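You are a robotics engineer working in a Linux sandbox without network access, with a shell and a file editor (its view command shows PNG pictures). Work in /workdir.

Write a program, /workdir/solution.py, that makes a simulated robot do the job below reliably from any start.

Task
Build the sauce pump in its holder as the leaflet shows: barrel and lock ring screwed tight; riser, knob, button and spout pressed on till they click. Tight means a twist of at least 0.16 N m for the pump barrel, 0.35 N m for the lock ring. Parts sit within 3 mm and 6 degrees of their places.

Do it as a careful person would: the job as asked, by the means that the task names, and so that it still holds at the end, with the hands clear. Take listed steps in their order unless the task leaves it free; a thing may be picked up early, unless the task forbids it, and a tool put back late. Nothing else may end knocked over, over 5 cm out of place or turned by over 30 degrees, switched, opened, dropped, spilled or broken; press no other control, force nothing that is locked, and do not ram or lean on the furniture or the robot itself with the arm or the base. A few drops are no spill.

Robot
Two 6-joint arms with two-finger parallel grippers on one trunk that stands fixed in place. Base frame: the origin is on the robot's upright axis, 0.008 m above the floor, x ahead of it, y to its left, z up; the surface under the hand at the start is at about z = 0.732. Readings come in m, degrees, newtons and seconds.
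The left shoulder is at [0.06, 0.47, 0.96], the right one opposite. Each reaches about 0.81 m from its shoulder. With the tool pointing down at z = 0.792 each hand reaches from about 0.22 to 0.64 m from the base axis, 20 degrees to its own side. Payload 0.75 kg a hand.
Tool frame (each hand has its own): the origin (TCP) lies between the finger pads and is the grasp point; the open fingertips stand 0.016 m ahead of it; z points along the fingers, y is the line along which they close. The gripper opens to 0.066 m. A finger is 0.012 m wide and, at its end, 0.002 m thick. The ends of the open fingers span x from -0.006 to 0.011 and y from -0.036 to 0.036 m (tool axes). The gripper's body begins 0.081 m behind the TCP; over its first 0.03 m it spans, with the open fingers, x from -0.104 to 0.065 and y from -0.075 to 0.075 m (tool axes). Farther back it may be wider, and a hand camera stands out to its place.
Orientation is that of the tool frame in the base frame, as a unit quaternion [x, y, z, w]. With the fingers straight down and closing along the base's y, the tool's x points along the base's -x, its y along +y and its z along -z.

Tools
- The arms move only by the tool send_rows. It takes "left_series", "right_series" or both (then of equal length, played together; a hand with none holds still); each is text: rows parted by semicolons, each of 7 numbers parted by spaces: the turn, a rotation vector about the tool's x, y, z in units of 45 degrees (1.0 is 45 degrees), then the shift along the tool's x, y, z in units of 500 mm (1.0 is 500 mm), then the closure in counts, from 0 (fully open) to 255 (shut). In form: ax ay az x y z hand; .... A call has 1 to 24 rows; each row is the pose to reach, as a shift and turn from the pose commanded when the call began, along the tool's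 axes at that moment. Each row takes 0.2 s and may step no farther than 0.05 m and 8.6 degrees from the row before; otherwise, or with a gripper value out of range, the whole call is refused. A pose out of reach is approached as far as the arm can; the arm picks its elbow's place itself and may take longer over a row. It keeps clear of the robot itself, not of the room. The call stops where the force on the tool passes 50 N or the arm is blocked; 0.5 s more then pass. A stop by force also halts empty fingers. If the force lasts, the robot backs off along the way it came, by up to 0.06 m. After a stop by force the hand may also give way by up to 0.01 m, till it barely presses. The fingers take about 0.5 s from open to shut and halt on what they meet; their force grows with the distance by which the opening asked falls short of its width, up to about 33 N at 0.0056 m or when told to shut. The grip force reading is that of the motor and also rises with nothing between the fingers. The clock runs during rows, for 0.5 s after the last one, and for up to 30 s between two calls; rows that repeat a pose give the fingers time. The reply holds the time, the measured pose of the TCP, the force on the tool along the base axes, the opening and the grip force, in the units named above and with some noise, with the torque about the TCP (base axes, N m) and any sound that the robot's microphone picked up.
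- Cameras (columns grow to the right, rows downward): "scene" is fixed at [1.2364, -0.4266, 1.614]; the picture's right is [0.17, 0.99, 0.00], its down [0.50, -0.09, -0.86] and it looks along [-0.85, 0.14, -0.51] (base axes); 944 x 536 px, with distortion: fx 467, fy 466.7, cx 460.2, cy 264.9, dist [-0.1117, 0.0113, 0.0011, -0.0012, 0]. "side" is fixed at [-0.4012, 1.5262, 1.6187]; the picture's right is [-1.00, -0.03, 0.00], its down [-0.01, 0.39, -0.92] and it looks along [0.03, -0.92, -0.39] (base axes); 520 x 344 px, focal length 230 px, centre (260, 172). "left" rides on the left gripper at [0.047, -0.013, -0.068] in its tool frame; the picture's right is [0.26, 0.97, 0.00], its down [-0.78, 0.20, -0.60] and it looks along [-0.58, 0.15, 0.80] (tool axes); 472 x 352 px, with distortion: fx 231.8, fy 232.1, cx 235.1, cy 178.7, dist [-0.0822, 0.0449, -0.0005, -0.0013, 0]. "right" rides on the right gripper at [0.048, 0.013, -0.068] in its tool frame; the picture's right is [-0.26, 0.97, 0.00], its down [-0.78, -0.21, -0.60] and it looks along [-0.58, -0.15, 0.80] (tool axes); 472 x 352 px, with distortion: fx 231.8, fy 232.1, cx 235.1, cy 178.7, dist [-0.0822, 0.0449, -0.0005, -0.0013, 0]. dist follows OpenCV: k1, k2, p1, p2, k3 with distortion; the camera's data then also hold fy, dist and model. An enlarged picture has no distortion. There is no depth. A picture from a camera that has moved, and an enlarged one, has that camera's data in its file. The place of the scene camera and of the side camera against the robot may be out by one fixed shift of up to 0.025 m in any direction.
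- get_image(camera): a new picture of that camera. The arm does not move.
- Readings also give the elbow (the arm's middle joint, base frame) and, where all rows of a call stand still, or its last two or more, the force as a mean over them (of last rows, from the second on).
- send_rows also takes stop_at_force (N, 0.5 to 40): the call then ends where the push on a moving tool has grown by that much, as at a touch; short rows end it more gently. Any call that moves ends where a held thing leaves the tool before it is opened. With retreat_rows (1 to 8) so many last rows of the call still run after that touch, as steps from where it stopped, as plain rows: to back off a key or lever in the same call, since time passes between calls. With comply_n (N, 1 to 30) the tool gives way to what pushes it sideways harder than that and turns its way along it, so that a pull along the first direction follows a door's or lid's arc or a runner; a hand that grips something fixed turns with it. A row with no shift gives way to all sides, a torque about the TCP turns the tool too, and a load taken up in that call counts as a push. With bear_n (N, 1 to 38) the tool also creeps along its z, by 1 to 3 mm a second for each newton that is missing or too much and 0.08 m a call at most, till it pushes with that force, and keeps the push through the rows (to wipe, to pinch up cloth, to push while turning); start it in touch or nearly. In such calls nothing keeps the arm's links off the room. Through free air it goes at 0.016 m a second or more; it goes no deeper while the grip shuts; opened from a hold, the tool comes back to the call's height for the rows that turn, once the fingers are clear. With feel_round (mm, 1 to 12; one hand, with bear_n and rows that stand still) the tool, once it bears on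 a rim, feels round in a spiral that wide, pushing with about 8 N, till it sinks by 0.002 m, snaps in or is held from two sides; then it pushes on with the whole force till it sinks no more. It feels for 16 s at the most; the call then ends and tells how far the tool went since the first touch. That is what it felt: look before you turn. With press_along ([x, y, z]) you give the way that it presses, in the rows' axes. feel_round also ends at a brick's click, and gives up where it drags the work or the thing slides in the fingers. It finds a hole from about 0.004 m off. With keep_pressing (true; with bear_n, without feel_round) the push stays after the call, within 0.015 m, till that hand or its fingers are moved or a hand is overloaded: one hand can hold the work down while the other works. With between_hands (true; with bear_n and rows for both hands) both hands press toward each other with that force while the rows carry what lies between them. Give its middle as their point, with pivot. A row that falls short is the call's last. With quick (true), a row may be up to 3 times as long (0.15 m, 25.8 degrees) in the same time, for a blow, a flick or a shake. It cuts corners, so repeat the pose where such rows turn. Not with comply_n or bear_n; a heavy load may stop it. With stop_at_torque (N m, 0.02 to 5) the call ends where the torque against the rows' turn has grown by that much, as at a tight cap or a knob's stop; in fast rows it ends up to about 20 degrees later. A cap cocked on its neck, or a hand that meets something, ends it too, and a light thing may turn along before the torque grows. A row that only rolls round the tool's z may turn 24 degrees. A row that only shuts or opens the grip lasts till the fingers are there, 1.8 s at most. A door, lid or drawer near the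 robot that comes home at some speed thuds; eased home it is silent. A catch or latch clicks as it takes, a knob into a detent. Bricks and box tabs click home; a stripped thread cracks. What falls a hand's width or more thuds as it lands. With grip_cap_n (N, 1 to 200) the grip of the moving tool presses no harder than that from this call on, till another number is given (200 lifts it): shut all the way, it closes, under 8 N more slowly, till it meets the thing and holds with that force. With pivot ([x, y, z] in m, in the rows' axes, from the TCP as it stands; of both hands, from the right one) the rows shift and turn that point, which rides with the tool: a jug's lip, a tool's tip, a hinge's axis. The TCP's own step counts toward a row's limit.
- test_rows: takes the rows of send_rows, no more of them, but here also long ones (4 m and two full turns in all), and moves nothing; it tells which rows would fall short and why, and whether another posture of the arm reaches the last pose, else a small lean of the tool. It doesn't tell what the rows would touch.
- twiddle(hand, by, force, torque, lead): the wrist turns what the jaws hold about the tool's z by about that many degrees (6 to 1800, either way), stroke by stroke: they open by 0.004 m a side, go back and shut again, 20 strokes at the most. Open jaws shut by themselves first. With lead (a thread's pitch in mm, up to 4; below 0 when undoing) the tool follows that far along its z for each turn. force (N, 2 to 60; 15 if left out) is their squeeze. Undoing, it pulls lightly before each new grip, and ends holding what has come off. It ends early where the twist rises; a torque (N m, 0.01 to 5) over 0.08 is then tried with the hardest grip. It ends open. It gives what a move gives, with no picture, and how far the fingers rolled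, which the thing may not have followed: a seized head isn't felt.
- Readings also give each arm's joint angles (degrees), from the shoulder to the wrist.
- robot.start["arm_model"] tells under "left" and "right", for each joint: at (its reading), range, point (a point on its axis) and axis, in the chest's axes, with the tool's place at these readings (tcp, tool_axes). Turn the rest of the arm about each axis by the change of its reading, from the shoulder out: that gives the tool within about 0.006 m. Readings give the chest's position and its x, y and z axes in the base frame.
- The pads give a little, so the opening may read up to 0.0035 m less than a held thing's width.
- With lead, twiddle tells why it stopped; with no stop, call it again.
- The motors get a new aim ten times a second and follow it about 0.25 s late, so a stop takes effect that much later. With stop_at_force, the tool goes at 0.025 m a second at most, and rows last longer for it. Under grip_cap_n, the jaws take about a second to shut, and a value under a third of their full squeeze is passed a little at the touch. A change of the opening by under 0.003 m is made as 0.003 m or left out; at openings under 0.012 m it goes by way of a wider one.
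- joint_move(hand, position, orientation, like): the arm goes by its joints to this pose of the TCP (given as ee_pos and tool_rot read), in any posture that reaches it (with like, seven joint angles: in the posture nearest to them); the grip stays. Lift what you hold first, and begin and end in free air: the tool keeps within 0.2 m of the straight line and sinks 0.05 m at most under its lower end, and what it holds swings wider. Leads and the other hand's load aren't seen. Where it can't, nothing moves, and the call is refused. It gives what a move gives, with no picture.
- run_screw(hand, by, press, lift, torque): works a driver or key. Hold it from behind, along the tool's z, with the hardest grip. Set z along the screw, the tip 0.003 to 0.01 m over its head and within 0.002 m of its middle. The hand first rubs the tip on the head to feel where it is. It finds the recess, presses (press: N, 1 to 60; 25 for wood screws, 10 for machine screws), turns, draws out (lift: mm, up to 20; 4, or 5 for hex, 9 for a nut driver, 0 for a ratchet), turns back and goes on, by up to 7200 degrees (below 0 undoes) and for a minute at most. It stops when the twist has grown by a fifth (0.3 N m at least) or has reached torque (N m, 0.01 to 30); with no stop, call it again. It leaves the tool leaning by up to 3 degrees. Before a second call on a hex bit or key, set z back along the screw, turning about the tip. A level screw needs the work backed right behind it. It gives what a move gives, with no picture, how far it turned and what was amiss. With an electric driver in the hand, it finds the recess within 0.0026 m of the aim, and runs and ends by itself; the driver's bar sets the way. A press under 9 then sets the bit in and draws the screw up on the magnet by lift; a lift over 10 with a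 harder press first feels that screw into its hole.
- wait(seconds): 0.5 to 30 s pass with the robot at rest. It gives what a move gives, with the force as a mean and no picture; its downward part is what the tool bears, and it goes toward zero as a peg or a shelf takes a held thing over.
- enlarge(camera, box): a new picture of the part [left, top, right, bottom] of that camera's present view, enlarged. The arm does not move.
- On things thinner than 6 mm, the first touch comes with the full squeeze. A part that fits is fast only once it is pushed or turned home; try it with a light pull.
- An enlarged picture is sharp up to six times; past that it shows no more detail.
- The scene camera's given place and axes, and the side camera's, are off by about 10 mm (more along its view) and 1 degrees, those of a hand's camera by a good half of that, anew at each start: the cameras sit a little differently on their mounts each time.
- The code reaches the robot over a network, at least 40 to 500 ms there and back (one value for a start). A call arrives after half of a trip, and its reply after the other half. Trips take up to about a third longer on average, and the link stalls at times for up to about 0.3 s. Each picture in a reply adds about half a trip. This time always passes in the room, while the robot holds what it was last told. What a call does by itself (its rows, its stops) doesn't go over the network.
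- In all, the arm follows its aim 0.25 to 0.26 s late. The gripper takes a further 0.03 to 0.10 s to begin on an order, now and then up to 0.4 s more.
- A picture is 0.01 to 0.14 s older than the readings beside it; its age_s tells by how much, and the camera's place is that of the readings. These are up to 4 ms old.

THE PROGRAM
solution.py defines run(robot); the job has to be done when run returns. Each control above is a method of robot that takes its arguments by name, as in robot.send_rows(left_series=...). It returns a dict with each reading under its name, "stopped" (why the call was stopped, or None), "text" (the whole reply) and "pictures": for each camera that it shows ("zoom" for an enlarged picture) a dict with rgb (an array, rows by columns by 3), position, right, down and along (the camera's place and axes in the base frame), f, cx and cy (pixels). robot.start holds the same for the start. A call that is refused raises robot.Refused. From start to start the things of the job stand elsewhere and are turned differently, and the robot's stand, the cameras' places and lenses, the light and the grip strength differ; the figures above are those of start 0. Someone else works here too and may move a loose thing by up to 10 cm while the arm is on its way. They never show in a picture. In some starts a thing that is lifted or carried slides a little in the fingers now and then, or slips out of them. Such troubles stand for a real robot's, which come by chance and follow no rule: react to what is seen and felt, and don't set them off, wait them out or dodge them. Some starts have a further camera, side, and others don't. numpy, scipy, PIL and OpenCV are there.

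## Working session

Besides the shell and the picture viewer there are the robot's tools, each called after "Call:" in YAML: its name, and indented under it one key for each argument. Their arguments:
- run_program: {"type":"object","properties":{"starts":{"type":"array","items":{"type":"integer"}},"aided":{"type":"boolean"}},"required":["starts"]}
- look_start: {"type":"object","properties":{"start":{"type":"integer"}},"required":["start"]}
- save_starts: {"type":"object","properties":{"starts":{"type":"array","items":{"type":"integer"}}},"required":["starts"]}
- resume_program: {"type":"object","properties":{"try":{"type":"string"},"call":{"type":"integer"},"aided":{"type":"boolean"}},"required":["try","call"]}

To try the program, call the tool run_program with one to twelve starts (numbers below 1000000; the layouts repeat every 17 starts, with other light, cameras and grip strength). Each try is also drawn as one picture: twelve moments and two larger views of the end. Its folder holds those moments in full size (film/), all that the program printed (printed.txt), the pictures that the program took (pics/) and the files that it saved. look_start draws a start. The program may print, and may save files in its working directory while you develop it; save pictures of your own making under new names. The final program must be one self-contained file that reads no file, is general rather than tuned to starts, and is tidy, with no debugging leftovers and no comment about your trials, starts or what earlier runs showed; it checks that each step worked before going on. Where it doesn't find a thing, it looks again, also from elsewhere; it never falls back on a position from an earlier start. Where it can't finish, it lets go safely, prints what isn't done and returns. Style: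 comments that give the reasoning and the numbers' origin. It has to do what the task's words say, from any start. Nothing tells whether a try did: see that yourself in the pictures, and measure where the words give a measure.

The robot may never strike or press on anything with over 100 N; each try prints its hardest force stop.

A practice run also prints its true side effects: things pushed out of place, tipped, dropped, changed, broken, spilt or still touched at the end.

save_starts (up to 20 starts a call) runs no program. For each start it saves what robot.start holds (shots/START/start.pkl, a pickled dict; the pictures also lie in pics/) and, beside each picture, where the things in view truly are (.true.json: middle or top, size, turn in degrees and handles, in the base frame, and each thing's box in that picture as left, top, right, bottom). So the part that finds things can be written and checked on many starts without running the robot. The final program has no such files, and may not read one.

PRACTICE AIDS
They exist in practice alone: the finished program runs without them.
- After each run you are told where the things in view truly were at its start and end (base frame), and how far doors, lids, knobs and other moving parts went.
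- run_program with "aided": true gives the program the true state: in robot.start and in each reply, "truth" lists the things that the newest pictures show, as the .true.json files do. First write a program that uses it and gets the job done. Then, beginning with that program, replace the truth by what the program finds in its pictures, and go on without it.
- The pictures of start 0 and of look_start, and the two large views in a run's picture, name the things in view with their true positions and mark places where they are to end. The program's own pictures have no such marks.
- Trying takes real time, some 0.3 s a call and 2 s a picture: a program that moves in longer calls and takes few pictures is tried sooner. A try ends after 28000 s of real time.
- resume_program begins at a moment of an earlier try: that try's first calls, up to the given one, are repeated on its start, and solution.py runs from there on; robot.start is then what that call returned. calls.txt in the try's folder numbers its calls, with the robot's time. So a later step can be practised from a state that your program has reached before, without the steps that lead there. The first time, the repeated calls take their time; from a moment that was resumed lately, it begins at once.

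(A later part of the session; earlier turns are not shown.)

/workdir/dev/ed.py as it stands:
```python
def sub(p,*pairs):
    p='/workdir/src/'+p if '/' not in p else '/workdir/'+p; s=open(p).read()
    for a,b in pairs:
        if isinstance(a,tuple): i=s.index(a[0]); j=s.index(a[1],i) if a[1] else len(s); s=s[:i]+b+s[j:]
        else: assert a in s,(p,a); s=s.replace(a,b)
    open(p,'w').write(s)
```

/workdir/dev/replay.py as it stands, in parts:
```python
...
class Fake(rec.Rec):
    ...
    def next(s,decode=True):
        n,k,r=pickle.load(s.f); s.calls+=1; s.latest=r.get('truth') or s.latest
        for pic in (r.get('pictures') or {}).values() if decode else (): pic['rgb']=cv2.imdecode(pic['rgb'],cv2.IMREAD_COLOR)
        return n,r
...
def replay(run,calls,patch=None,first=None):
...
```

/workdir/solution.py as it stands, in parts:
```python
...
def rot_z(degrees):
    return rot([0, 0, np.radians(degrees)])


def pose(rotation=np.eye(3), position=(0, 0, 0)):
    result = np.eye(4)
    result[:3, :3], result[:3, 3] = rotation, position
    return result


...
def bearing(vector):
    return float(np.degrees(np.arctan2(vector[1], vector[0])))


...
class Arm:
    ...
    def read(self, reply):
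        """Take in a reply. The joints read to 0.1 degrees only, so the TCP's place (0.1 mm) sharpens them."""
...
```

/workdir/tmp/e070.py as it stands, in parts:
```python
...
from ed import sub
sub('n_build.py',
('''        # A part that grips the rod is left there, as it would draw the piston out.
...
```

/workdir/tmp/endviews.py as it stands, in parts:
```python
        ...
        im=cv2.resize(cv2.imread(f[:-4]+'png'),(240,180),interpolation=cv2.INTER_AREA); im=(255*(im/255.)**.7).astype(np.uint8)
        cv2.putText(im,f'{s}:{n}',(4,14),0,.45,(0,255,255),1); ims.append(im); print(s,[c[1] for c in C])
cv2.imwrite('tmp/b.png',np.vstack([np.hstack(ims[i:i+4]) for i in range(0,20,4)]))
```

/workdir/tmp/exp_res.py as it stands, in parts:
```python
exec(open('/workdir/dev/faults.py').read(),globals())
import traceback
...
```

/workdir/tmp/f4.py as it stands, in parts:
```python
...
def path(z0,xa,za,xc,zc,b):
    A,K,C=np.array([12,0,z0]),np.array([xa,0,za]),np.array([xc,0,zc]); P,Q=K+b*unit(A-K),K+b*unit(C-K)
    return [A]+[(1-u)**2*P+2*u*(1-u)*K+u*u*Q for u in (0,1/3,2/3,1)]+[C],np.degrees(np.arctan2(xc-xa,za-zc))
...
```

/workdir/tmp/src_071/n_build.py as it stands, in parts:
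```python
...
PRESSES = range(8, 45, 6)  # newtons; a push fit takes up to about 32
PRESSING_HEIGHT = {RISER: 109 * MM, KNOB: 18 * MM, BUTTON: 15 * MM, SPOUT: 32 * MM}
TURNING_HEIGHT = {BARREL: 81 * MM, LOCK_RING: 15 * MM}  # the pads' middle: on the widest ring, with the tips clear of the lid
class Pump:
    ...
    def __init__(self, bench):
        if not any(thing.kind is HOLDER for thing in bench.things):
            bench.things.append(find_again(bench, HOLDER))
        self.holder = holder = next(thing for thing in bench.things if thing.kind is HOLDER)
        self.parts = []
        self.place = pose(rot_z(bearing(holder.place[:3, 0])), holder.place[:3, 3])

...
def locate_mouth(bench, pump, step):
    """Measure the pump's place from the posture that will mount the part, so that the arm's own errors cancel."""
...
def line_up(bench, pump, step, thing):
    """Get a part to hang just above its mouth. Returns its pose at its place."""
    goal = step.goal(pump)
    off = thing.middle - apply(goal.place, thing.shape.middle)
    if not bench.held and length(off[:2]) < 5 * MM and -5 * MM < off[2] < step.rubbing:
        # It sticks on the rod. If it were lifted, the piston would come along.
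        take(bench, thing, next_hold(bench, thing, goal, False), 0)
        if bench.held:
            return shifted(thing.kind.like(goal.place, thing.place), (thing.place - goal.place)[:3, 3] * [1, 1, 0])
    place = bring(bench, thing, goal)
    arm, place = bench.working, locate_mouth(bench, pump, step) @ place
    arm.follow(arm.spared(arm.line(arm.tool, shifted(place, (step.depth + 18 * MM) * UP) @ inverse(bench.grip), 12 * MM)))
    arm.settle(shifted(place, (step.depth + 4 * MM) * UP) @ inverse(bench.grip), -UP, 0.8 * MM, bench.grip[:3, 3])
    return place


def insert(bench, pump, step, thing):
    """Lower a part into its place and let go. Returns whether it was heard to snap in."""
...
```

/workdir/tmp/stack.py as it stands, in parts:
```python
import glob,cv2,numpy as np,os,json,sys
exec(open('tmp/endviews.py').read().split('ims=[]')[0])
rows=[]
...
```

View /workdir/tmp/a.png

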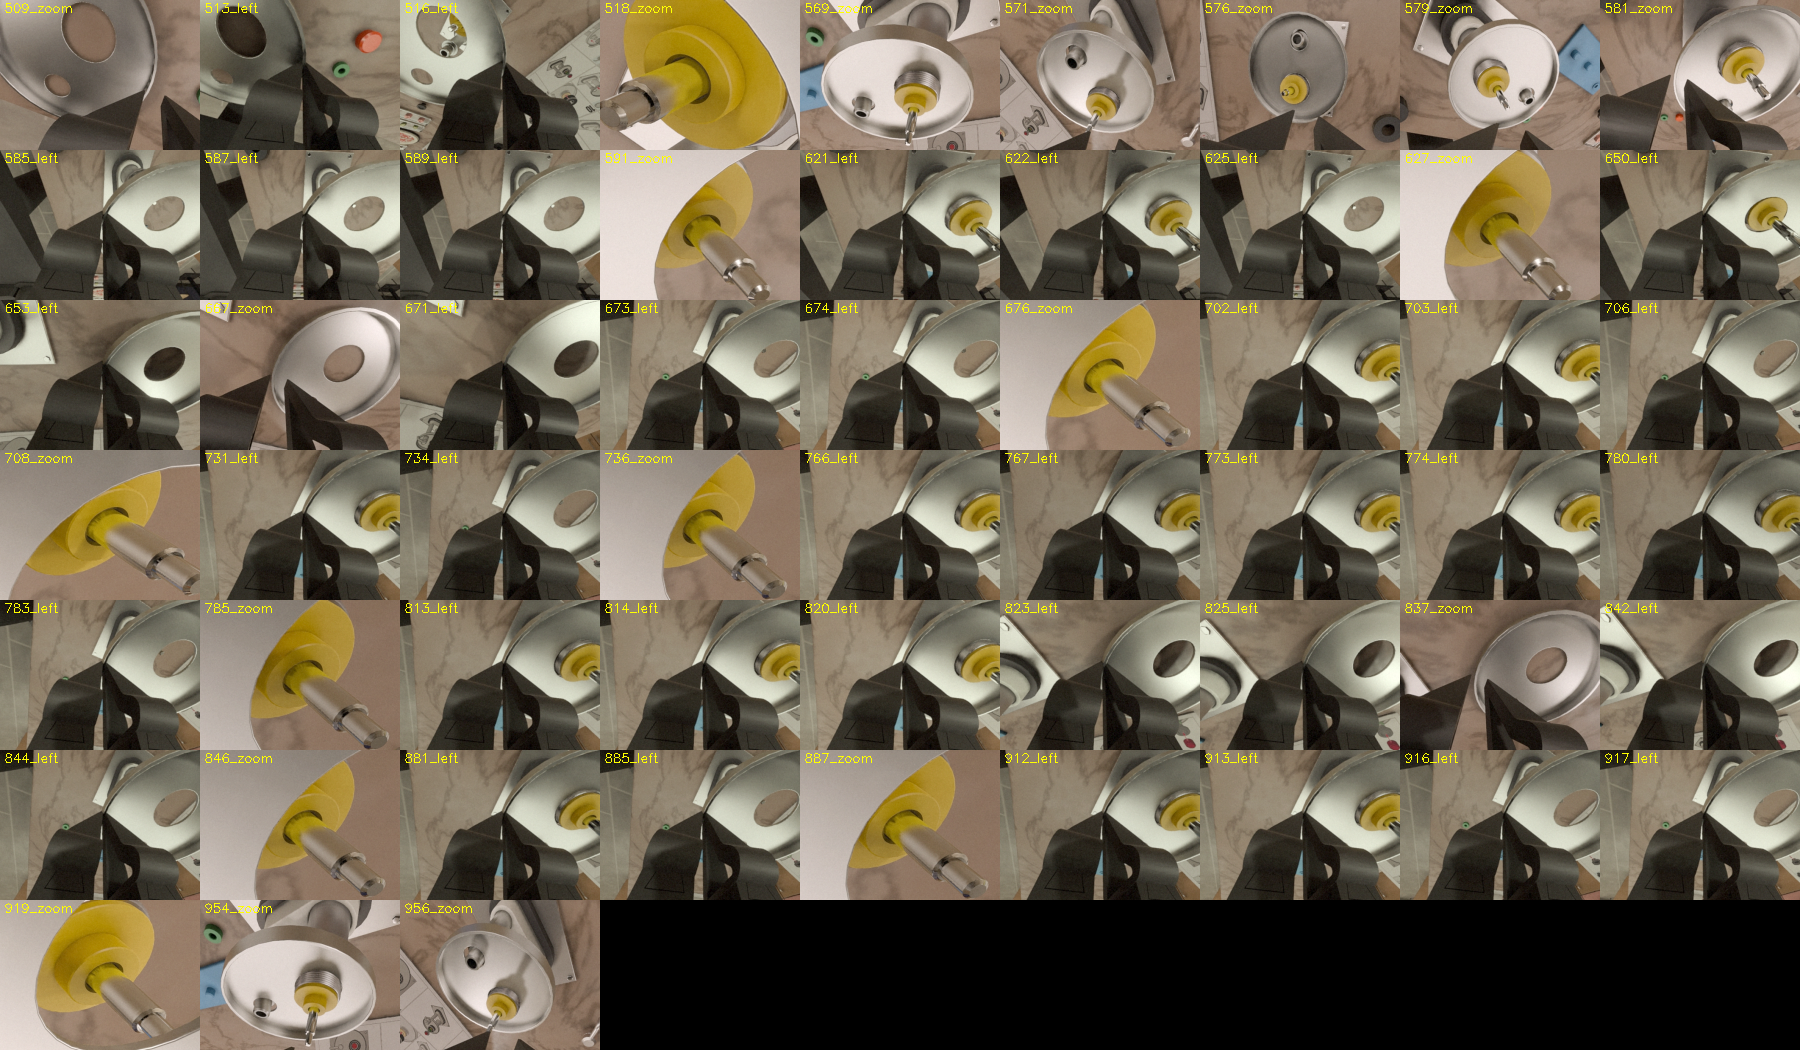

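```bash
cd /workdir && export OMP_NUM_THREADS=1; (python3 - > tmp/mem.txt 2>&1 <<'EOF' &
import sys,resource; sys.path.insert(0,'dev'); import replay
replay.replay('069_start100',[100],patch=lambda G,R:None,first=0)
print('maxrss MB',resource.getrusage(resource.RUSAGE_SELF).ru_maxrss/1024)
EOF
); cat > tmp/e072.py <<'EOF'
import sys; sys.path.insert(0,'/workdir/dev')
from ed import sub
sub('n_build.py',
('''PRESSING_HEIGHT = {''','''SWERVES = (0, 0, -2, 2, -3.5, 3.5)  # degrees; the lid's small hole has 1 of play round the riser, and 3.5 round its neck
PRESSING_HEIGHT = {'''),
('''        self.parts = []
        self.place = pose(rot_z(bearing(holder''','''        self.parts, self.swerves = [], itertools.cycle(SWERVES)
        self.place = pose(rot_z(bearing(holder'''),
('''    arm, place = bench.working, locate_mouth(bench, pump, step) @ place
''','''    arm, place = bench.working, locate_mouth(bench, pump, step) @ place
    if step.hangs:
        # The round mouth does not show the pump's heading, so a part that keeps catching is tried at others.
        place = place @ pose(rot_z(next(pump.swerves)))
'''))
EOF
python3 tmp/e072.py; python3 dev/final.py; diff tmp/solution_071.py solution.py; cp solution.py tmp/solution_072.py
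python3 - <<'EOF'
import re
s=open('tmp/endviews.py').read()
new='''S={191:[(.484,.033),(.486,-.033),.755],192:[(.482,.094),(.481,.028),.764],193:[(.484,-.017),(.49,-.082),.761],194:[(.494,.068),(.486,.002),.756],195:[(.511,-.018),(.512,-.084),.755],
196:[(.461,-.051),(.459,-.117),.753],197:[(.46,-.149),(.46,-.215),.757],198:[(.512,-.149),(.514,-.215),.754],199:[(.501,.007),(.494,-.058),.763],190:[(.466,.217),(.473,.151),.762]}
'''
s=s[:s.index('S={')]+new+s[s.index('ims=[]'):]
open('tmp/endviews.py','w').write(s.replace('066_','071_').replace("; print(s,[c[1] for c in C])",""))
t=open('tmp/stack.py').read(); open('tmp/stack.py','w').write(t.replace('066_','071_'))
EOF
python3 tmp/endviews.py; sleep 20; cat tmp/mem.txt; free -m
```

```text
undefined set() unused {'FINGER_SECTIONS'} lines 2713 longest 137
2275a2276
> SWERVES = (0, 0, -2, 2, -3.5, 3.5)  # degrees; the lid's small hole has 1 of play round the riser, and 3.5 round its neck
2287c2288
<         self.parts = []
---
>         self.parts, self.swerves = [], itertools.cycle(SWERVES)
2412a2414,2416
>     if step.hangs:
>         # The round mouth does not show the pump's heading, so a part that keeps catching is tried at others.
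>         place = place @ pose(rot_z(next(pump.swerves)))
               total        used        free      shared  buff/cache   available
Mem:            3984         678        2480          13        1094        3306
Swap:              0           0           0
```

View /workdir/tmp/b.png

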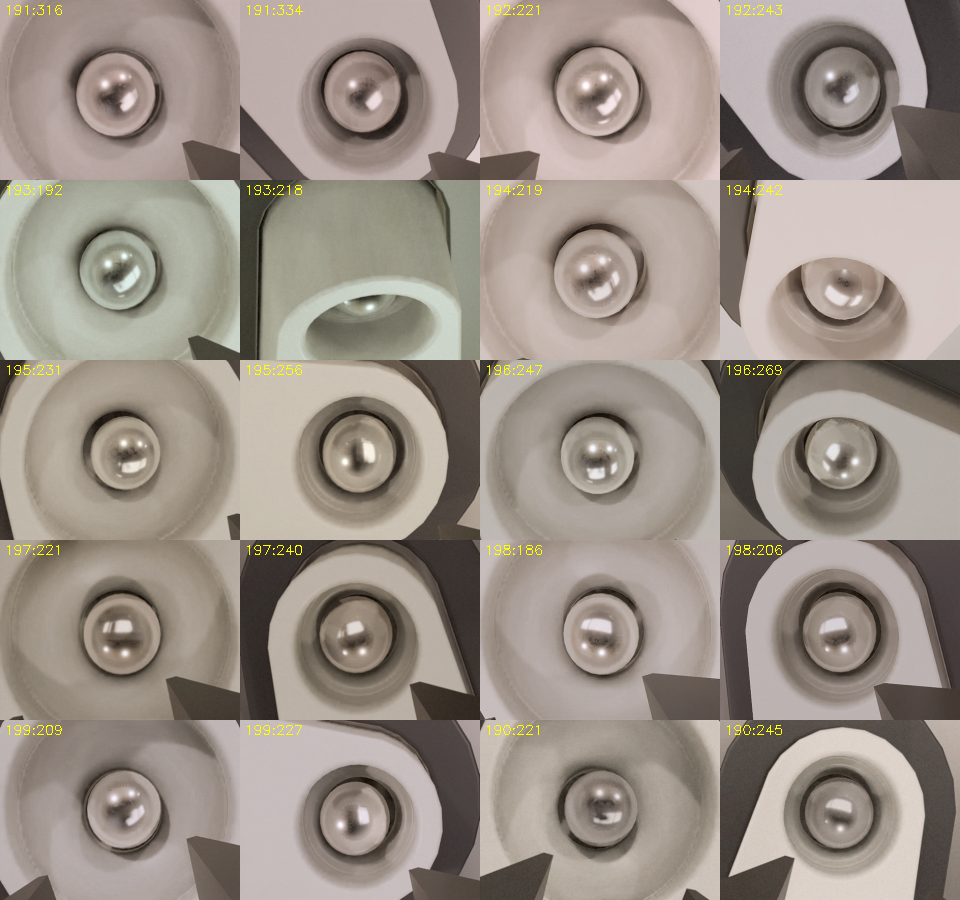

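```bash
cd /workdir && export OMP_NUM_THREADS=1; for i in $(seq 1 14); do [ -s tmp/mem.txt ] && break; sleep 5; done; cat tmp/mem.txt; free -m | head -2; python3 - <<'EOF'
import runpy,numpy as np,types
g=runpy.run_path('solution.py')
b=types.SimpleNamespace(things=[g['Thing'](g['HOLDER'],g['pose'](g['rot_z'](-90),[.5,0,.74]))])
p=g['Pump'](b); print([next(p.swerves) for _ in range(8)], (p.place@g['pose'](g['rot_z'](-2))).round(3)[0])
EOF
```

```text
maxrss MB 459.0390625
               total        used        free      shared  buff/cache   available
Mem:            3984         374        2874          13        1004        3610
[0, 0, -2, 2, -3.5, 3.5, 0, 0] [-0.035  0.999  0.     0.5  ]
```

Call:
run_program:
  starts: [200,201,202,203,204,205,206,207,208,209]

```text
start 200: the program ran to its end; ended at 2033 s after 978 calls; force stops 0; side effects: none; picture: runs/072_start200/film.png
truly, at the start (base frame, m): valve block middle [0.452, 0.2, 0.751], turned -169.0 degrees; valve ball middle [0.425, -0.382, 0.742], turned 129.0 degrees; valve ball middle [0.578, -0.154, 0.742], turned -141.0 degrees; return spring middle [0.594, 0.105, 0.757], turned 54.0 degrees; piston middle [0.411, 0.401, 0.787], turned -79.0 degrees; rod guide middle [0.4, 0.307, 0.746], turned 29.0 degrees; pump lid middle [0.398, -0.226, 0.741], turned -102.0 degrees; portion ring middle [0.311, -0.104, 0.739], turned -99.0 degrees; portion ring middle [0.366, -0.429, 0.739], turned -78.0 degrees; pump barrel middle [0.651, 0.275, 0.759], turned 9.0 degrees; riser pipe middle [0.405, -0.037, 0.749], turned 158.0 degrees; lock ring middle [0.628, -0.047, 0.745], turned 125.0 degrees; pump knob middle [0.274, -0.348, 0.746], turned 116.0 degrees; colour button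 middle [0.372, -0.505, 0.742], turned 109.0 degrees; spout middle [0.58, -0.263, 0.752], turned -76.0 degrees; drying board middle [0.559, -0.297, 0.745], turned -84.0 degrees
truly, at the end (base frame, m): valve block middle [0.494, -0.022, 0.756], turned -96.0 degrees; return spring middle [0.496, 0.006, 0.784], turned 99.0 degrees; piston middle [0.496, 0.006, 0.859], turned 118.0 degrees; rod guide middle [0.496, 0.005, 0.864], turned -56.0 degrees; pump lid middle [0.494, -0.015, 0.853], turned -97.0 degrees; portion ring middle [0.496, 0.006, 0.881], turned -158.0 degrees; portion ring middle [0.497, 0.006, 0.89], turned 40.0 degrees; pump barrel middle [0.496, 0.006, 0.812], turned 99.0 degrees; riser pipe middle [0.489, -0.06, 0.816], turned 157.0 degrees; lock ring middle [0.496, 0.006, 0.86], turned 83.0 degrees; pump knob middle [0.496, 0.006, 0.913], turned -117.0 degrees; colour button middle [0.496, 0.006, 0.928], turned -128.0 degrees; spout middle [0.487, -0.081, 0.87], turned -96.0 degrees; ham rose middle [0.353, -0.657, 0.746], turned -112.0 degrees; ham rose middle [0.418, -0.66, 0.746], turned 103.0 degrees; ham dish middle [0.417, -0.663, 0.741], turned -95.0 degrees

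start 201: the program ran to its end; ended at 2195 s after 928 calls; force stops 0; side effects: none; picture: runs/072_start201/film.png
truly, at the start (base frame, m): valve block middle [0.399, 0.376, 0.759], turned -12.0 degrees; valve ball middle [0.586, -0.34, 0.75], turned -35.0 degrees; valve ball middle [0.54, -0.052, 0.758], turned 4.0 degrees; return spring middle [0.547, 0.256, 0.764], turned 8.0 degrees; piston middle [0.446, 0.253, 0.795], turned -152.0 degrees; rod guide middle [0.608, 0.144, 0.754], turned 41.0 degrees; pump lid middle [0.384, -0.12, 0.749], turned 103.0 degrees; portion ring middle [0.357, -0.342, 0.746], turned -86.0 degrees; portion ring middle [0.398, -0.251, 0.746], turned -156.0 degrees; pump barrel middle [0.349, 0.125, 0.767], turned 12.0 degrees; riser pipe middle [0.596, -0.055, 0.762], turned -121.0 degrees; lock ring middle [0.425, 0.482, 0.753], turned 146.0 degrees; pump knob middle [0.324, -0.29, 0.753], turned -83.0 degrees; colour button middle [0.414, -0.299, 0.75], turned -72.0 degrees; spout middle [0.453, 0.042, 0.762], turned 14.0 degrees; drying board middle [0.566, -0.152, 0.753], turned -91.0 degrees
truly, at the end (base frame, m): valve block middle [0.481, 0.106, 0.764], turned -90.0 degrees; return spring middle [0.482, 0.134, 0.791], turned 17.0 degrees; piston middle [0.481, 0.134, 0.867], turned 105.0 degrees; rod guide middle [0.481, 0.134, 0.872], turned 46.0 degrees; pump lid middle [0.482, 0.112, 0.861], turned -91.0 degrees; portion ring middle [0.481, 0.134, 0.889], turned -100.0 degrees; portion ring middle [0.481, 0.134, 0.898], turned -40.0 degrees; pump barrel middle [0.481, 0.134, 0.82], turned -150.0 degrees; riser pipe middle [0.481, 0.068, 0.824], turned 179.0 degrees; lock ring middle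 [0.481, 0.134, 0.868], turned -112.0 degrees; pump knob middle [0.481, 0.134, 0.921], turned -147.0 degrees; colour button middle [0.481, 0.134, 0.935], turned -131.0 degrees; spout middle [0.481, 0.047, 0.878], turned -89.0 degrees; ham rose middle [0.398, -0.537, 0.754], turned -106.0 degrees; ham rose middle [0.463, -0.535, 0.754], turned 109.0 degrees; artichoke quarter middle [0.399, -0.666, 0.752], turned -98.0 degrees

start 202: the program ran to its end; ended at 2144 s after 939 calls; force stops 0; side effects: none; picture: runs/072_start202/film.png
truly, at the start (base frame, m): valve block middle [0.444, 0.127, 0.758], turned -175.0 degrees; valve ball middle [0.651, -0.158, 0.749], turned -8.0 degrees; valve ball middle [0.611, -0.076, 0.749], turned -56.0 degrees; return spring middle [0.645, 0.198, 0.764], turned 157.0 degrees; piston middle [0.487, 0.265, 0.794], turned 12.0 degrees; rod guide middle [0.548, 0.155, 0.753], turned -95.0 degrees; pump lid middle [0.399, -0.253, 0.748], turned -82.0 degrees; portion ring middle [0.475, -0.402, 0.746], turned 26.0 degrees; portion ring middle [0.324, -0.535, 0.746], turned -85.0 degrees; pump barrel middle [0.333, -0.044, 0.766], turned -61.0 degrees; riser pipe middle [0.358, -0.454, 0.756], turned 18.0 degrees; lock ring middle [0.621, 0.068, 0.752], turned -95.0 degrees; pump knob middle [0.57, -0.163, 0.753], turned -141.0 degrees; colour button middle [0.389, -0.372, 0.749], turned 69.0 degrees; spout middle [0.645, -0.305, 0.754], turned -108.0 degrees
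truly, at the end (base frame, m): valve block middle [0.494, -0.047, 0.763], turned -94.0 degrees; piston middle [0.496, -0.02, 0.866], turned -151.0 degrees; pump lid middle [0.494, -0.042, 0.86], turned -94.0 degrees; pump barrel middle [0.495, -0.019, 0.819], turned -93.0 degrees; riser pipe middle [0.491, -0.085, 0.823], turned -79.0 degrees; lock ring middle [0.495, -0.019, 0.867], turned -133.0 degrees; pump knob middle [0.496, -0.02, 0.92], turned 171.0 degrees; colour button middle [0.496, -0.02, 0.934], turned 3.0 degrees; spout middle [0.49, -0.106, 0.877], turned -94.0 degrees; ham rose middle [0.379, -0.687, 0.753], turned -109.0 degrees; ham rose middle [0.444, -0.687, 0.753], turned 106.0 degrees; ham dish middle [0.443, -0.69, 0.748], turned -92.0 degrees

start 203: the program ran to its end; ended at 2071 s after 912 calls; force stops 0; side effects: none; picture: runs/072_start203/film.png
truly, at the start (base frame, m): valve block middle [0.369, 0.217, 0.757], turned -174.0 degrees; valve ball middle [0.479, -0.073, 0.748], turned 67.0 degrees; return spring middle [0.401, 0.304, 0.762], turned -105.0 degrees; piston middle [0.598, -0.061, 0.793], turned -12.0 degrees; rod guide middle [0.582, 0.133, 0.752], turned -50.0 degrees; pump lid middle [0.349, -0.178, 0.747], turned 148.0 degrees; portion ring middle [0.318, -0.372, 0.744], turned 98.0 degrees; portion ring middle [0.442, -0.344, 0.744], turned 167.0 degrees; pump barrel middle [0.325, 0.06, 0.765], turned 21.0 degrees; riser pipe middle [0.592, -0.397, 0.754], turned 24.0 degrees; lock ring middle [0.323, 0.322, 0.751], turned 17.0 degrees; pump knob middle [0.466, -0.493, 0.751], turned -155.0 degrees; colour button middle [0.666, -0.127, 0.747], turned 91.0 degrees; spout middle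 [0.718, -0.255, 0.749], turned -127.0 degrees; pump leaflet middle [0.73, 0.2, 0.872], turned -91.0 degrees; drying board middle [0.558, -0.216, 0.751], turned -90.0 degrees
truly, at the end (base frame, m): valve block middle [0.483, 0.047, 0.762], turned -91.0 degrees; return spring middle [0.483, 0.075, 0.789], turned 92.0 degrees; piston middle [0.484, 0.076, 0.865], turned -31.0 degrees; pump lid middle [0.484, 0.054, 0.859], turned -92.0 degrees; portion ring middle [0.484, 0.076, 0.895], turned 117.0 degrees; pump barrel middle [0.484, 0.075, 0.817], turned 74.0 degrees; riser pipe middle [0.483, 0.009, 0.821], turned -180.0 degrees; lock ring middle [0.484, 0.075, 0.866], turned 102.0 degrees; pump knob middle [0.484, 0.076, 0.918], turned -27.0 degrees; colour button middle [0.484, 0.076, 0.932], turned 83.0 degrees; spout middle [0.483, -0.012, 0.876], turned -90.0 degrees; ham rose middle [0.393, -0.595, 0.752], turned -107.0 degrees; ham rose middle [0.458, -0.594, 0.752], turned 108.0 degrees; ham dish middle [0.458, -0.596, 0.747], turned -90.0 degrees; artichoke quarter middle [0.393, -0.724, 0.75], turned -99.0 degrees; ham rose middle [0.523, -0.593, 0.752], turned -81.0 degrees
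spout: it keeps shifting

start 204: the program ran to its end; ended at 1352 s after 609 calls; force stops 0; side effects: none; picture: runs/072_start204/film.png
truly, at the start (base frame, m): valve block middle [0.311, 0.306, 0.749], turned 107.0 degrees; valve ball middle [0.617, -0.13, 0.74], turned 30.0 degrees; valve ball middle [0.635, -0.217, 0.74], turned -135.0 degrees; return spring middle [0.582, 0.163, 0.754], turned 159.0 degrees; piston middle [0.398, -0.056, 0.785], turned -65.0 degrees; rod guide middle [0.35, 0.151, 0.744], turned 177.0 degrees; pump lid middle [0.369, -0.186, 0.739], turned -90.0 degrees; portion ring middle [0.251, -0.092, 0.736], turned 17.0 degrees; portion ring middle [0.447, -0.294, 0.736], turned -92.0 degrees; pump barrel middle [0.309, 0.049, 0.757], turned -131.0 degrees; riser pipe middle [0.594, -0.039, 0.747], turned 12.0 degrees; lock ring middle [0.484, 0.354, 0.743], turned -135.0 degrees; pump knob middle [0.324, -0.052, 0.743], turned -128.0 degrees; colour button middle [0.645, -0.374, 0.739], turned 115.0 degrees; spout middle [0.619, -0.291, 0.746], turned -27.0 degrees; drying board middle [0.553, -0.225, 0.743], turned -86.0 degrees
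truly, at the end (base frame, m): valve block middle [0.472, 0.028, 0.754], turned -89.0 degrees; piston middle [0.473, 0.056, 0.857], turned -52.0 degrees; rod guide middle [0.473, 0.056, 0.862], turned -111.0 degrees; pump lid middle [0.503, 0.056, 0.848], turned -12.0 degrees; portion ring middle [0.251, -0.092, 0.736], turned 17.0 degrees; portion ring middle [0.447, -0.294, 0.736], turned -92.0 degrees; pump barrel middle [0.472, 0.056, 0.809], turned 75.0 degrees; riser pipe middle [0.473, -0.01, 0.813], turned -71.0 degrees; lock ring middle [0.484, 0.354, 0.743], turned -135.0 degrees; pump knob middle [0.324, -0.052, 0.743], turned -128.0 degrees; colour button middle [0.645, -0.374, 0.739], turned 115.0 degrees; spout middle [0.619, -0.291, 0.746], turned -27.0 degrees; ham rose middle [0.41, -0.617, 0.744], turned -105.0 degrees; ham rose middle [0.474, -0.613, 0.744], turned 110.0 degrees; ham dish middle [0.475, -0.616, 0.739], turned -88.0 degrees; artichoke quarter middle [0.415, -0.746, 0.742], turned -96.0 degrees
pump lid: it does not show at its place
pump lid: it slipped out of the fingers
Stopped: the pump lid is nowhere to be seen. Not done: pump lid, lock ring, portion ring, portion ring, pump knob, colour button, spout

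start 205: the program ran to its end; ended at 1959 s after 916 calls; force stops 0; side effects: none; picture: runs/072_start205/film.png
truly, at the start (base frame, m): valve block middle [0.366, 0.321, 0.763], turned -160.0 degrees; valve ball middle [0.473, -0.421, 0.754], turned -49.0 degrees; return spring middle [0.385, 0.104, 0.769], turned 63.0 degrees; piston middle [0.313, 0.121, 0.799], turned -115.0 degrees; rod guide middle [0.346, 0.023, 0.758], turned 40.0 degrees; pump lid middle [0.401, -0.259, 0.753], turned -97.0 degrees; portion ring middle [0.316, -0.367, 0.751], turned 12.0 degrees; portion ring middle [0.353, -0.038, 0.751], turned -12.0 degrees; pump barrel middle [0.522, 0.17, 0.771], turned 8.0 degrees; riser pipe middle [0.67, -0.308, 0.761], turned -95.0 degrees; lock ring middle [0.39, 0.218, 0.757], turned 177.0 degrees; pump knob middle [0.625, -0.451, 0.758], turned -88.0 degrees; colour button middle [0.276, -0.202, 0.754], turned -137.0 degrees; spout middle [0.547, 0.005, 0.764], turned -180.0 degrees; drying board middle [0.551, -0.291, 0.757], turned -92.0 degrees
truly, at the end (base frame, m): valve block middle [0.487, -0.024, 0.768], turned -94.0 degrees; pump lid middle [0.488, -0.017, 0.865], turned -94.0 degrees; pump barrel middle [0.489, 0.004, 0.824], turned 176.0 degrees; riser pipe middle [0.484, -0.062, 0.828], turned -50.0 degrees; lock ring middle [0.489, 0.004, 0.872], turned 71.0 degrees; pump knob middle [0.488, 0.005, 0.925], turned 46.0 degrees; colour button middle [0.488, 0.005, 0.939], turned 122.0 degrees; spout middle [0.482, -0.083, 0.882], turned -94.0 degrees; ham rose middle [0.371, -0.663, 0.758], turned -109.0 degrees; ham rose middle [0.436, -0.663, 0.758], turned 106.0 degrees; ham dish middle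 [0.436, -0.666, 0.753], turned -92.0 degrees; ham rose middle [0.501, -0.666, 0.758], turned -83.0 degrees; artichoke quarter middle [0.366, -0.792, 0.757], turned -101.0 degrees
spout: it is no longer there

start 206: the program ran to its end; ended at 2156 s after 856 calls; force stops 0; side effects: none; picture: runs/072_start206/film.png
truly, at the start (base frame, m): valve block middle [0.341, 0.457, 0.759], turned 86.0 degrees; valve ball middle [0.342, -0.36, 0.75], turned -137.0 degrees; return spring middle [0.595, 0.205, 0.764], turned -46.0 degrees; piston middle [0.454, 0.339, 0.795], turned 13.0 degrees; rod guide middle [0.312, 0.204, 0.754], turned -73.0 degrees; pump lid middle [0.384, -0.109, 0.749], turned 178.0 degrees; portion ring middle [0.244, -0.194, 0.746], turned -87.0 degrees; portion ring middle [0.427, -0.216, 0.746], turned 175.0 degrees; pump barrel middle [0.333, 0.092, 0.767], turned 69.0 degrees; riser pipe middle [0.356, -0.293, 0.756], turned -10.0 degrees; lock ring middle [0.508, 0.262, 0.753], turned -152.0 degrees; pump knob middle [0.642, -0.217, 0.753], turned 58.0 degrees; colour button middle [0.634, -0.133, 0.749], turned -15.0 degrees; spout middle [0.509, -0.387, 0.751], turned -2.0 degrees; drying board middle [0.525, -0.159, 0.753], turned -90.0 degrees
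truly, at the end (base frame, m): valve block middle [0.452, 0.105, 0.764], turned -92.0 degrees; rod guide middle [0.454, 0.133, 0.872], turned -35.0 degrees; pump lid middle [0.454, 0.111, 0.861], turned -93.0 degrees; portion ring middle [0.453, 0.134, 0.897], turned 0.0 degrees; pump barrel middle [0.453, 0.133, 0.819], turned -152.0 degrees; riser pipe middle [0.451, 0.067, 0.823], turned 179.0 degrees; lock ring middle [0.453, 0.133, 0.868], turned 145.0 degrees; pump knob middle [0.453, 0.134, 0.92], turned 39.0 degrees; colour button middle [0.453, 0.134, 0.934], turned 142.0 degrees; spout middle [0.451, 0.046, 0.878], turned -91.0 degrees; ham rose middle [0.357, -0.537, 0.754], turned -108.0 degrees; ham rose middle [0.422, -0.536, 0.754], turned 107.0 degrees; ham dish middle [0.422, -0.538, 0.749], turned -90.0 degrees; artichoke quarter middle [0.357, -0.666, 0.752], turned -99.0 degrees; artichoke quarter middle [0.421, -0.668, 0.752], turned 77.0 degrees; ham rose middle [0.487, -0.536, 0.754], turned -81.0 degrees

start 207: the program ran to its end; ended at 1812 s after 841 calls; force stops 0; side effects: none; picture: runs/072_start207/film.png
truly, at the start (base frame, m): valve block middle [0.417, 0.457, 0.757], turned -66.0 degrees; valve ball middle [0.335, -0.138, 0.748], turned -179.0 degrees; valve ball middle [0.479, -0.008, 0.748], turned 97.0 degrees; return spring middle [0.533, 0.414, 0.762], turned -74.0 degrees; piston middle [0.345, 0.382, 0.793], turned -61.0 degrees; rod guide middle [0.419, 0.627, 0.752], turned -86.0 degrees; pump lid middle [0.337, 0.089, 0.747], turned 173.0 degrees; portion ring middle [0.472, 0.043, 0.744], turned -35.0 degrees; portion ring middle [0.384, -0.042, 0.744], turned -107.0 degrees;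 pump barrel middle [0.401, 0.299, 0.765], turned -176.0 degrees; riser pipe middle [0.512, 0.303, 0.758], turned 83.0 degrees; lock ring middle [0.282, 0.263, 0.751], turned -123.0 degrees; pump knob middle [0.531, -0.29, 0.751], turned 23.0 degrees; colour button middle [0.432, -0.033, 0.747], turned 128.0 degrees; spout middle [0.643, 0.164, 0.75], turned -102.0 degrees; artichoke quarter middle [0.469, -0.588, 0.75], turned -92.0 degrees
truly, at the end (base frame, m): valve block middle [0.468, 0.189, 0.762], turned -85.0 degrees; piston middle [0.466, 0.217, 0.865], turned -144.0 degrees; rod guide middle [0.466, 0.216, 0.87], turned -133.0 degrees; pump lid middle [0.467, 0.195, 0.859], turned -86.0 degrees; portion ring middle [0.466, 0.217, 0.895], turned 15.0 degrees; portion ring middle [0.466, 0.217, 0.886], turned 30.0 degrees; pump barrel middle [0.465, 0.217, 0.817], turned 59.0 degrees; riser pipe middle [0.472, 0.151, 0.821], turned -69.0 degrees; lock ring middle [0.465, 0.217, 0.866], turned -3.0 degrees; pump knob middle [0.466, 0.217, 0.918], turned 109.0 degrees; colour button middle [0.466, 0.217, 0.932], turned -116.0 degrees; spout middle [0.474, 0.13, 0.876], turned -84.0 degrees; ham rose middle [0.454, -0.46, 0.752], turned -100.0 degrees; artichoke quarter middle [0.469, -0.588, 0.75], turned -92.0 degrees; ham rose middle [0.519, -0.45, 0.752], turned 115.0 degrees; ham dish middle [0.519, -0.453, 0.747], turned -83.0 degrees
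spout: it is no longer there

start 208: the program ran to its end; ended at 2462 s after 1125 calls; force stops 0; side effects: none; picture: runs/072_start208/film.png
truly, at the start (base frame, m): valve block middle [0.329, -0.041, 0.75], turned 70.0 degrees; valve ball middle [0.454, -0.425, 0.741], turned -127.0 degrees; return spring middle [0.417, 0.382, 0.755], turned 138.0 degrees; piston middle [0.451, 0.147, 0.786], turned 158.0 degrees; rod guide middle [0.322, 0.085, 0.745], turned -134.0 degrees; pump lid middle [0.418, -0.209, 0.74], turned -93.0 degrees; portion ring middle [0.296, -0.212, 0.737], turned 44.0 degrees; portion ring middle [0.502, -0.382, 0.737], turned -108.0 degrees; pump barrel middle [0.596, -0.077, 0.758], turned -1.0 degrees; riser pipe middle [0.45, -0.051, 0.752], turned 11.0 degrees; lock ring middle [0.316, 0.223, 0.744], turned -34.0 degrees; pump knob middle [0.323, -0.397, 0.744], turned -94.0 degrees; colour button middle [0.682, -0.289, 0.74], turned 57.0 degrees; spout middle [0.61, 0.112, 0.743], turned -70.0 degrees; drying board middle [0.575, -0.255, 0.744], turned -87.0 degrees; ham rose middle [0.432, -0.643, 0.745], turned -104.0 degrees
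truly, at the end (base frame, m): valve block middle [0.485, 0.004, 0.755], turned -89.0 degrees; piston middle [0.484, 0.033, 0.858], turned 129.0 degrees; pump lid middle [0.486, 0.011, 0.852], turned -89.0 degrees; portion ring middle [0.484, 0.033, 0.888], turned -110.0 degrees; pump barrel middle [0.484, 0.032, 0.81], turned -121.0 degrees; riser pipe middle [0.486, -0.034, 0.814], turned -66.0 degrees; lock ring middle [0.484, 0.032, 0.859], turned -147.0 degrees; pump knob middle [0.484, 0.033, 0.911], turned 10.0 degrees; colour button middle [0.484, 0.033, 0.925], turned 127.0 degrees; spout middle [0.487, -0.055, 0.869], turned -87.0 degrees; ham rose middle [0.432, -0.643, 0.745], turned -104.0 degrees; ham rose middle [0.497, -0.638, 0.745], turned 111.0 degrees; ham dish middle [0.497, -0.64, 0.74], turned -87.0 degrees
valve block: it slipped out of the fingers
valve block: it slipped out of the fingers
riser pipe: it has shifted in the fingers
piston: it has shifted in the fingers
spout: it is no longer there

start 209: the program ran to its end; ended at 1973 s after 907 calls; force stops 0; side effects: none; picture: runs/072_start209/film.png
truly, at the start (base frame, m): valve block middle [0.586, 0.272, 0.759], turned -100.0 degrees; valve ball middle [0.524, 0.05, 0.755], turned 45.0 degrees; valve ball middle [0.558, -0.12, 0.758], turned 167.0 degrees; return spring middle [0.347, 0.145, 0.764], turned 123.0 degrees; piston middle [0.623, 0.168, 0.795], turned 170.0 degrees; rod guide middle [0.3, 0.222, 0.754], turned -91.0 degrees; pump lid middle [0.371, -0.107, 0.749], turned -71.0 degrees; portion ring middle [0.38, -0.284, 0.746], turned 13.0 degrees; portion ring middle [0.479, -0.255, 0.746], turned -152.0 degrees; pump barrel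 middle [0.307, 0.324, 0.767], turned 146.0 degrees; riser pipe middle [0.601, -0.047, 0.762], turned 33.0 degrees; lock ring middle [0.453, 0.463, 0.753], turned 114.0 degrees; pump knob middle [0.473, -0.408, 0.753], turned -5.0 degrees; colour button middle [0.599, -0.317, 0.749], turned -90.0 degrees; spout middle [0.56, 0.139, 0.757], turned 93.0 degrees; pump leaflet middle [0.798, 0.167, 0.874], turned -88.0 degrees
truly, at the end (base frame, m): valve block middle [0.481, 0.066, 0.764], turned -91.0 degrees; piston middle [0.482, 0.094, 0.867], turned 105.0 degrees; pump lid middle [0.482, 0.072, 0.861], turned -92.0 degrees; portion ring middle [0.483, 0.094, 0.888], turned -1.0 degrees; portion ring middle [0.483, 0.094, 0.897], turned -31.0 degrees; pump barrel middle [0.482, 0.094, 0.819], turned 58.0 degrees; riser pipe middle [0.48, 0.028, 0.823], turned -105.0 degrees; lock ring middle [0.482, 0.094, 0.868], turned 124.0 degrees; pump knob middle [0.482, 0.094, 0.92], turned 121.0 degrees; colour button middle [0.482, 0.094, 0.934], turned 9.0 degrees; spout middle [0.48, 0.007, 0.878], turned -90.0 degrees; ham rose middle [0.392, -0.577, 0.754], turned -107.0 degrees; ham rose middle [0.457, -0.575, 0.754], turned 108.0 degrees; ham dish middle [0.457, -0.578, 0.749], turned -90.0 degrees; artichoke quarter middle [0.392, -0.706, 0.752], turned -99.0 degrees; ham rose middle [0.522, -0.574, 0.754], turned -81.0 degrees
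```

```bash
cd /workdir && cmp solution.py tmp/solution_072.py && echo same && wc solution.py && cat tmp/endviews.py && echo ------ && cat tmp/stack.py
```

```text
same
  2713  18798 142971 solution.py
import glob,cv2,numpy as np,os,json,sys
# barrel axis (x,y), riser axis (x,y), block middle z
S={191:[(.484,.033),(.486,-.033),.755],192:[(.482,.094),(.481,.028),.764],193:[(.484,-.017),(.49,-.082),.761],194:[(.494,.068),(.486,.002),.756],195:[(.511,-.018),(.512,-.084),.755],
196:[(.461,-.051),(.459,-.117),.753],197:[(.46,-.149),(.46,-.215),.757],198:[(.512,-.149),(.514,-.215),.754],199:[(.501,.007),(.494,-.058),.763],190:[(.466,.217),(.473,.151),.762]}
ims=[]
for s,(a,b,z) in S.items():
    J=[(int(os.path.basename(f).split('_')[0]),f,json.load(open(f))) for f in glob.glob(f'runs/071_start{s}/pics/*zoom.json')]
    for p in (a,b):
        C=[]
        for n,f,j in sorted(J,key=lambda t:t[0]):
            if n>520: break
            d=np.array([*p,z+.003])-j['position']; h,w=cv2.imread(f[:-4]+'png').shape[:2]
            ray=np.array(j['along'])+(w/2-j['cx'])/j['f']*np.array(j['right'])+(h/2-j['cy'])/j['f']*np.array(j['down']); ray/=np.linalg.norm(ray)
            if np.linalg.norm(np.cross(d,ray))<.022 and w/j['f']*np.linalg.norm(d)<.11: C.append((w/j['f']*np.linalg.norm(d),n,f))
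        _,n,f=min(C,key=lambda c:(round(c[0],2),-c[1]))
        im=cv2.resize(cv2.imread(f[:-4]+'png'),(240,180),interpolation=cv2.INTER_AREA); im=(255*(im/255.)**.7).astype(np.uint8)
        cv2.putText(im,f'{s}:{n}',(4,14),0,.45,(0,255,255),1); ims.append(im)
cv2.imwrite('tmp/b.png',np.vstack([np.hstack(ims[i:i+4]) for i in range(0,20,4)]))
------
import glob,cv2,numpy as np,os,json,sys
exec(open('tmp/endviews.py').read().split('ims=[]')[0])
rows=[]
for s in map(int,sys.argv[1:]):
    a,b,z=S[s]; ims=[]
    J=sorted([(int(os.path.basename(f).split('_')[0]),f,json.load(open(f))) for f in glob.glob(f'runs/071_start{s}/pics/*zoom.json')],key=lambda t:t[0])
    for n,f,j in J:
        if n<300: continue
        h,w=cv2.imread(f[:-4]+'png').shape[:2]
        ray=np.array(j['along'])+(w/2-j['cx'])/j['f']*np.array(j['right'])+(h/2-j['cy'])/j['f']*np.array(j['down']); ray/=np.linalg.norm(ray)
        if min(np.linalg.norm(np.cross(np.array([*a,z-.022+hh])-j['position'],ray)) for hh in np.arange(.11,.2,.005))<.02:
            im=cv2.resize(cv2.imread(f[:-4]+'png'),(160,120),interpolation=cv2.INTER_AREA); im=(255*(im/255.)**.7).astype(np.uint8)
            cv2.putText(im,f'{s}:{n}',(4,12),0,.4,(0,255,255),1); ims.append(im)
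    while len(ims)%11: ims.append(np.zeros((120,160,3),np.uint8))
    rows+=[np.hstack(ims[i:i+11]) for i in range(0,len(ims),11)]
cv2.imwrite('tmp/a.png',np.vstack(rows))
```

```bash
cd /workdir && python3 - <<'E'
import re
s=open('tmp/endviews.py').read()
new="S={200:[(.496,.006),(.489,-.06),.756],201:[(.481,.134),(.481,.068),.764],202:[(.495,-.019),(.491,-.085),.763],203:[(.484,.075),(.483,.009),.762],204:[(.472,.056),(.473,-.01),.754],205:[(.489,.004),(.484,-.062),.768],206:[(.453,.133),(.451,.067),.764],207:[(.465,.217),(.472,.151),.762],208:[(.484,.032),(.486,-.034),.755],209:[(.482,.094),(.48,.028),.764]}\n"
s=s[:s.index('S={')]+new+s[s.index('ims=[]'):]
s=s.replace('071_','072_')
open('tmp/endviews72.py','w').write(s)
t=open('tmp/stack.py').read().replace('071_','072_').replace('endviews.py','endviews72.py')
open('tmp/stack72.py','w').write(t)
E
python3 tmp/endviews72.py; python3 tmp/stack72.py 202 205; ls runs | tail -12; ls runs/072_start202; for s in 200 201 202 203 204 205 206 207 208 209; do echo "== $s"; tail -n 8 runs/072_start$s/printed.txt | cut -c1-220; done
```

```text
071_start198
071_start199
072_start200
072_start201
072_start202
072_start203
072_start204
072_start205
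072_start206
072_start207
072_start208
072_start209
calls.txt
film
film.png
pics
printed.txt
solution.py
== 200
== 201
== 202
== 203
spout: it keeps shifting
== 204
pump lid: it does not show at its place
pump lid: it slipped out of the fingers
Stopped: the pump lid is nowhere to be seen. Not done: pump lid, lock ring, portion ring, portion ring, pump knob, colour button, spout
== 205
spout: it is no longer there
== 206
== 207
spout: it is no longer there
== 208
valve block: it slipped out of the fingers
valve block: it slipped out of the fingers
riser pipe: it has shifted in the fingers
piston: it has shifted in the fingers
spout: it is no longer there
== 209
```

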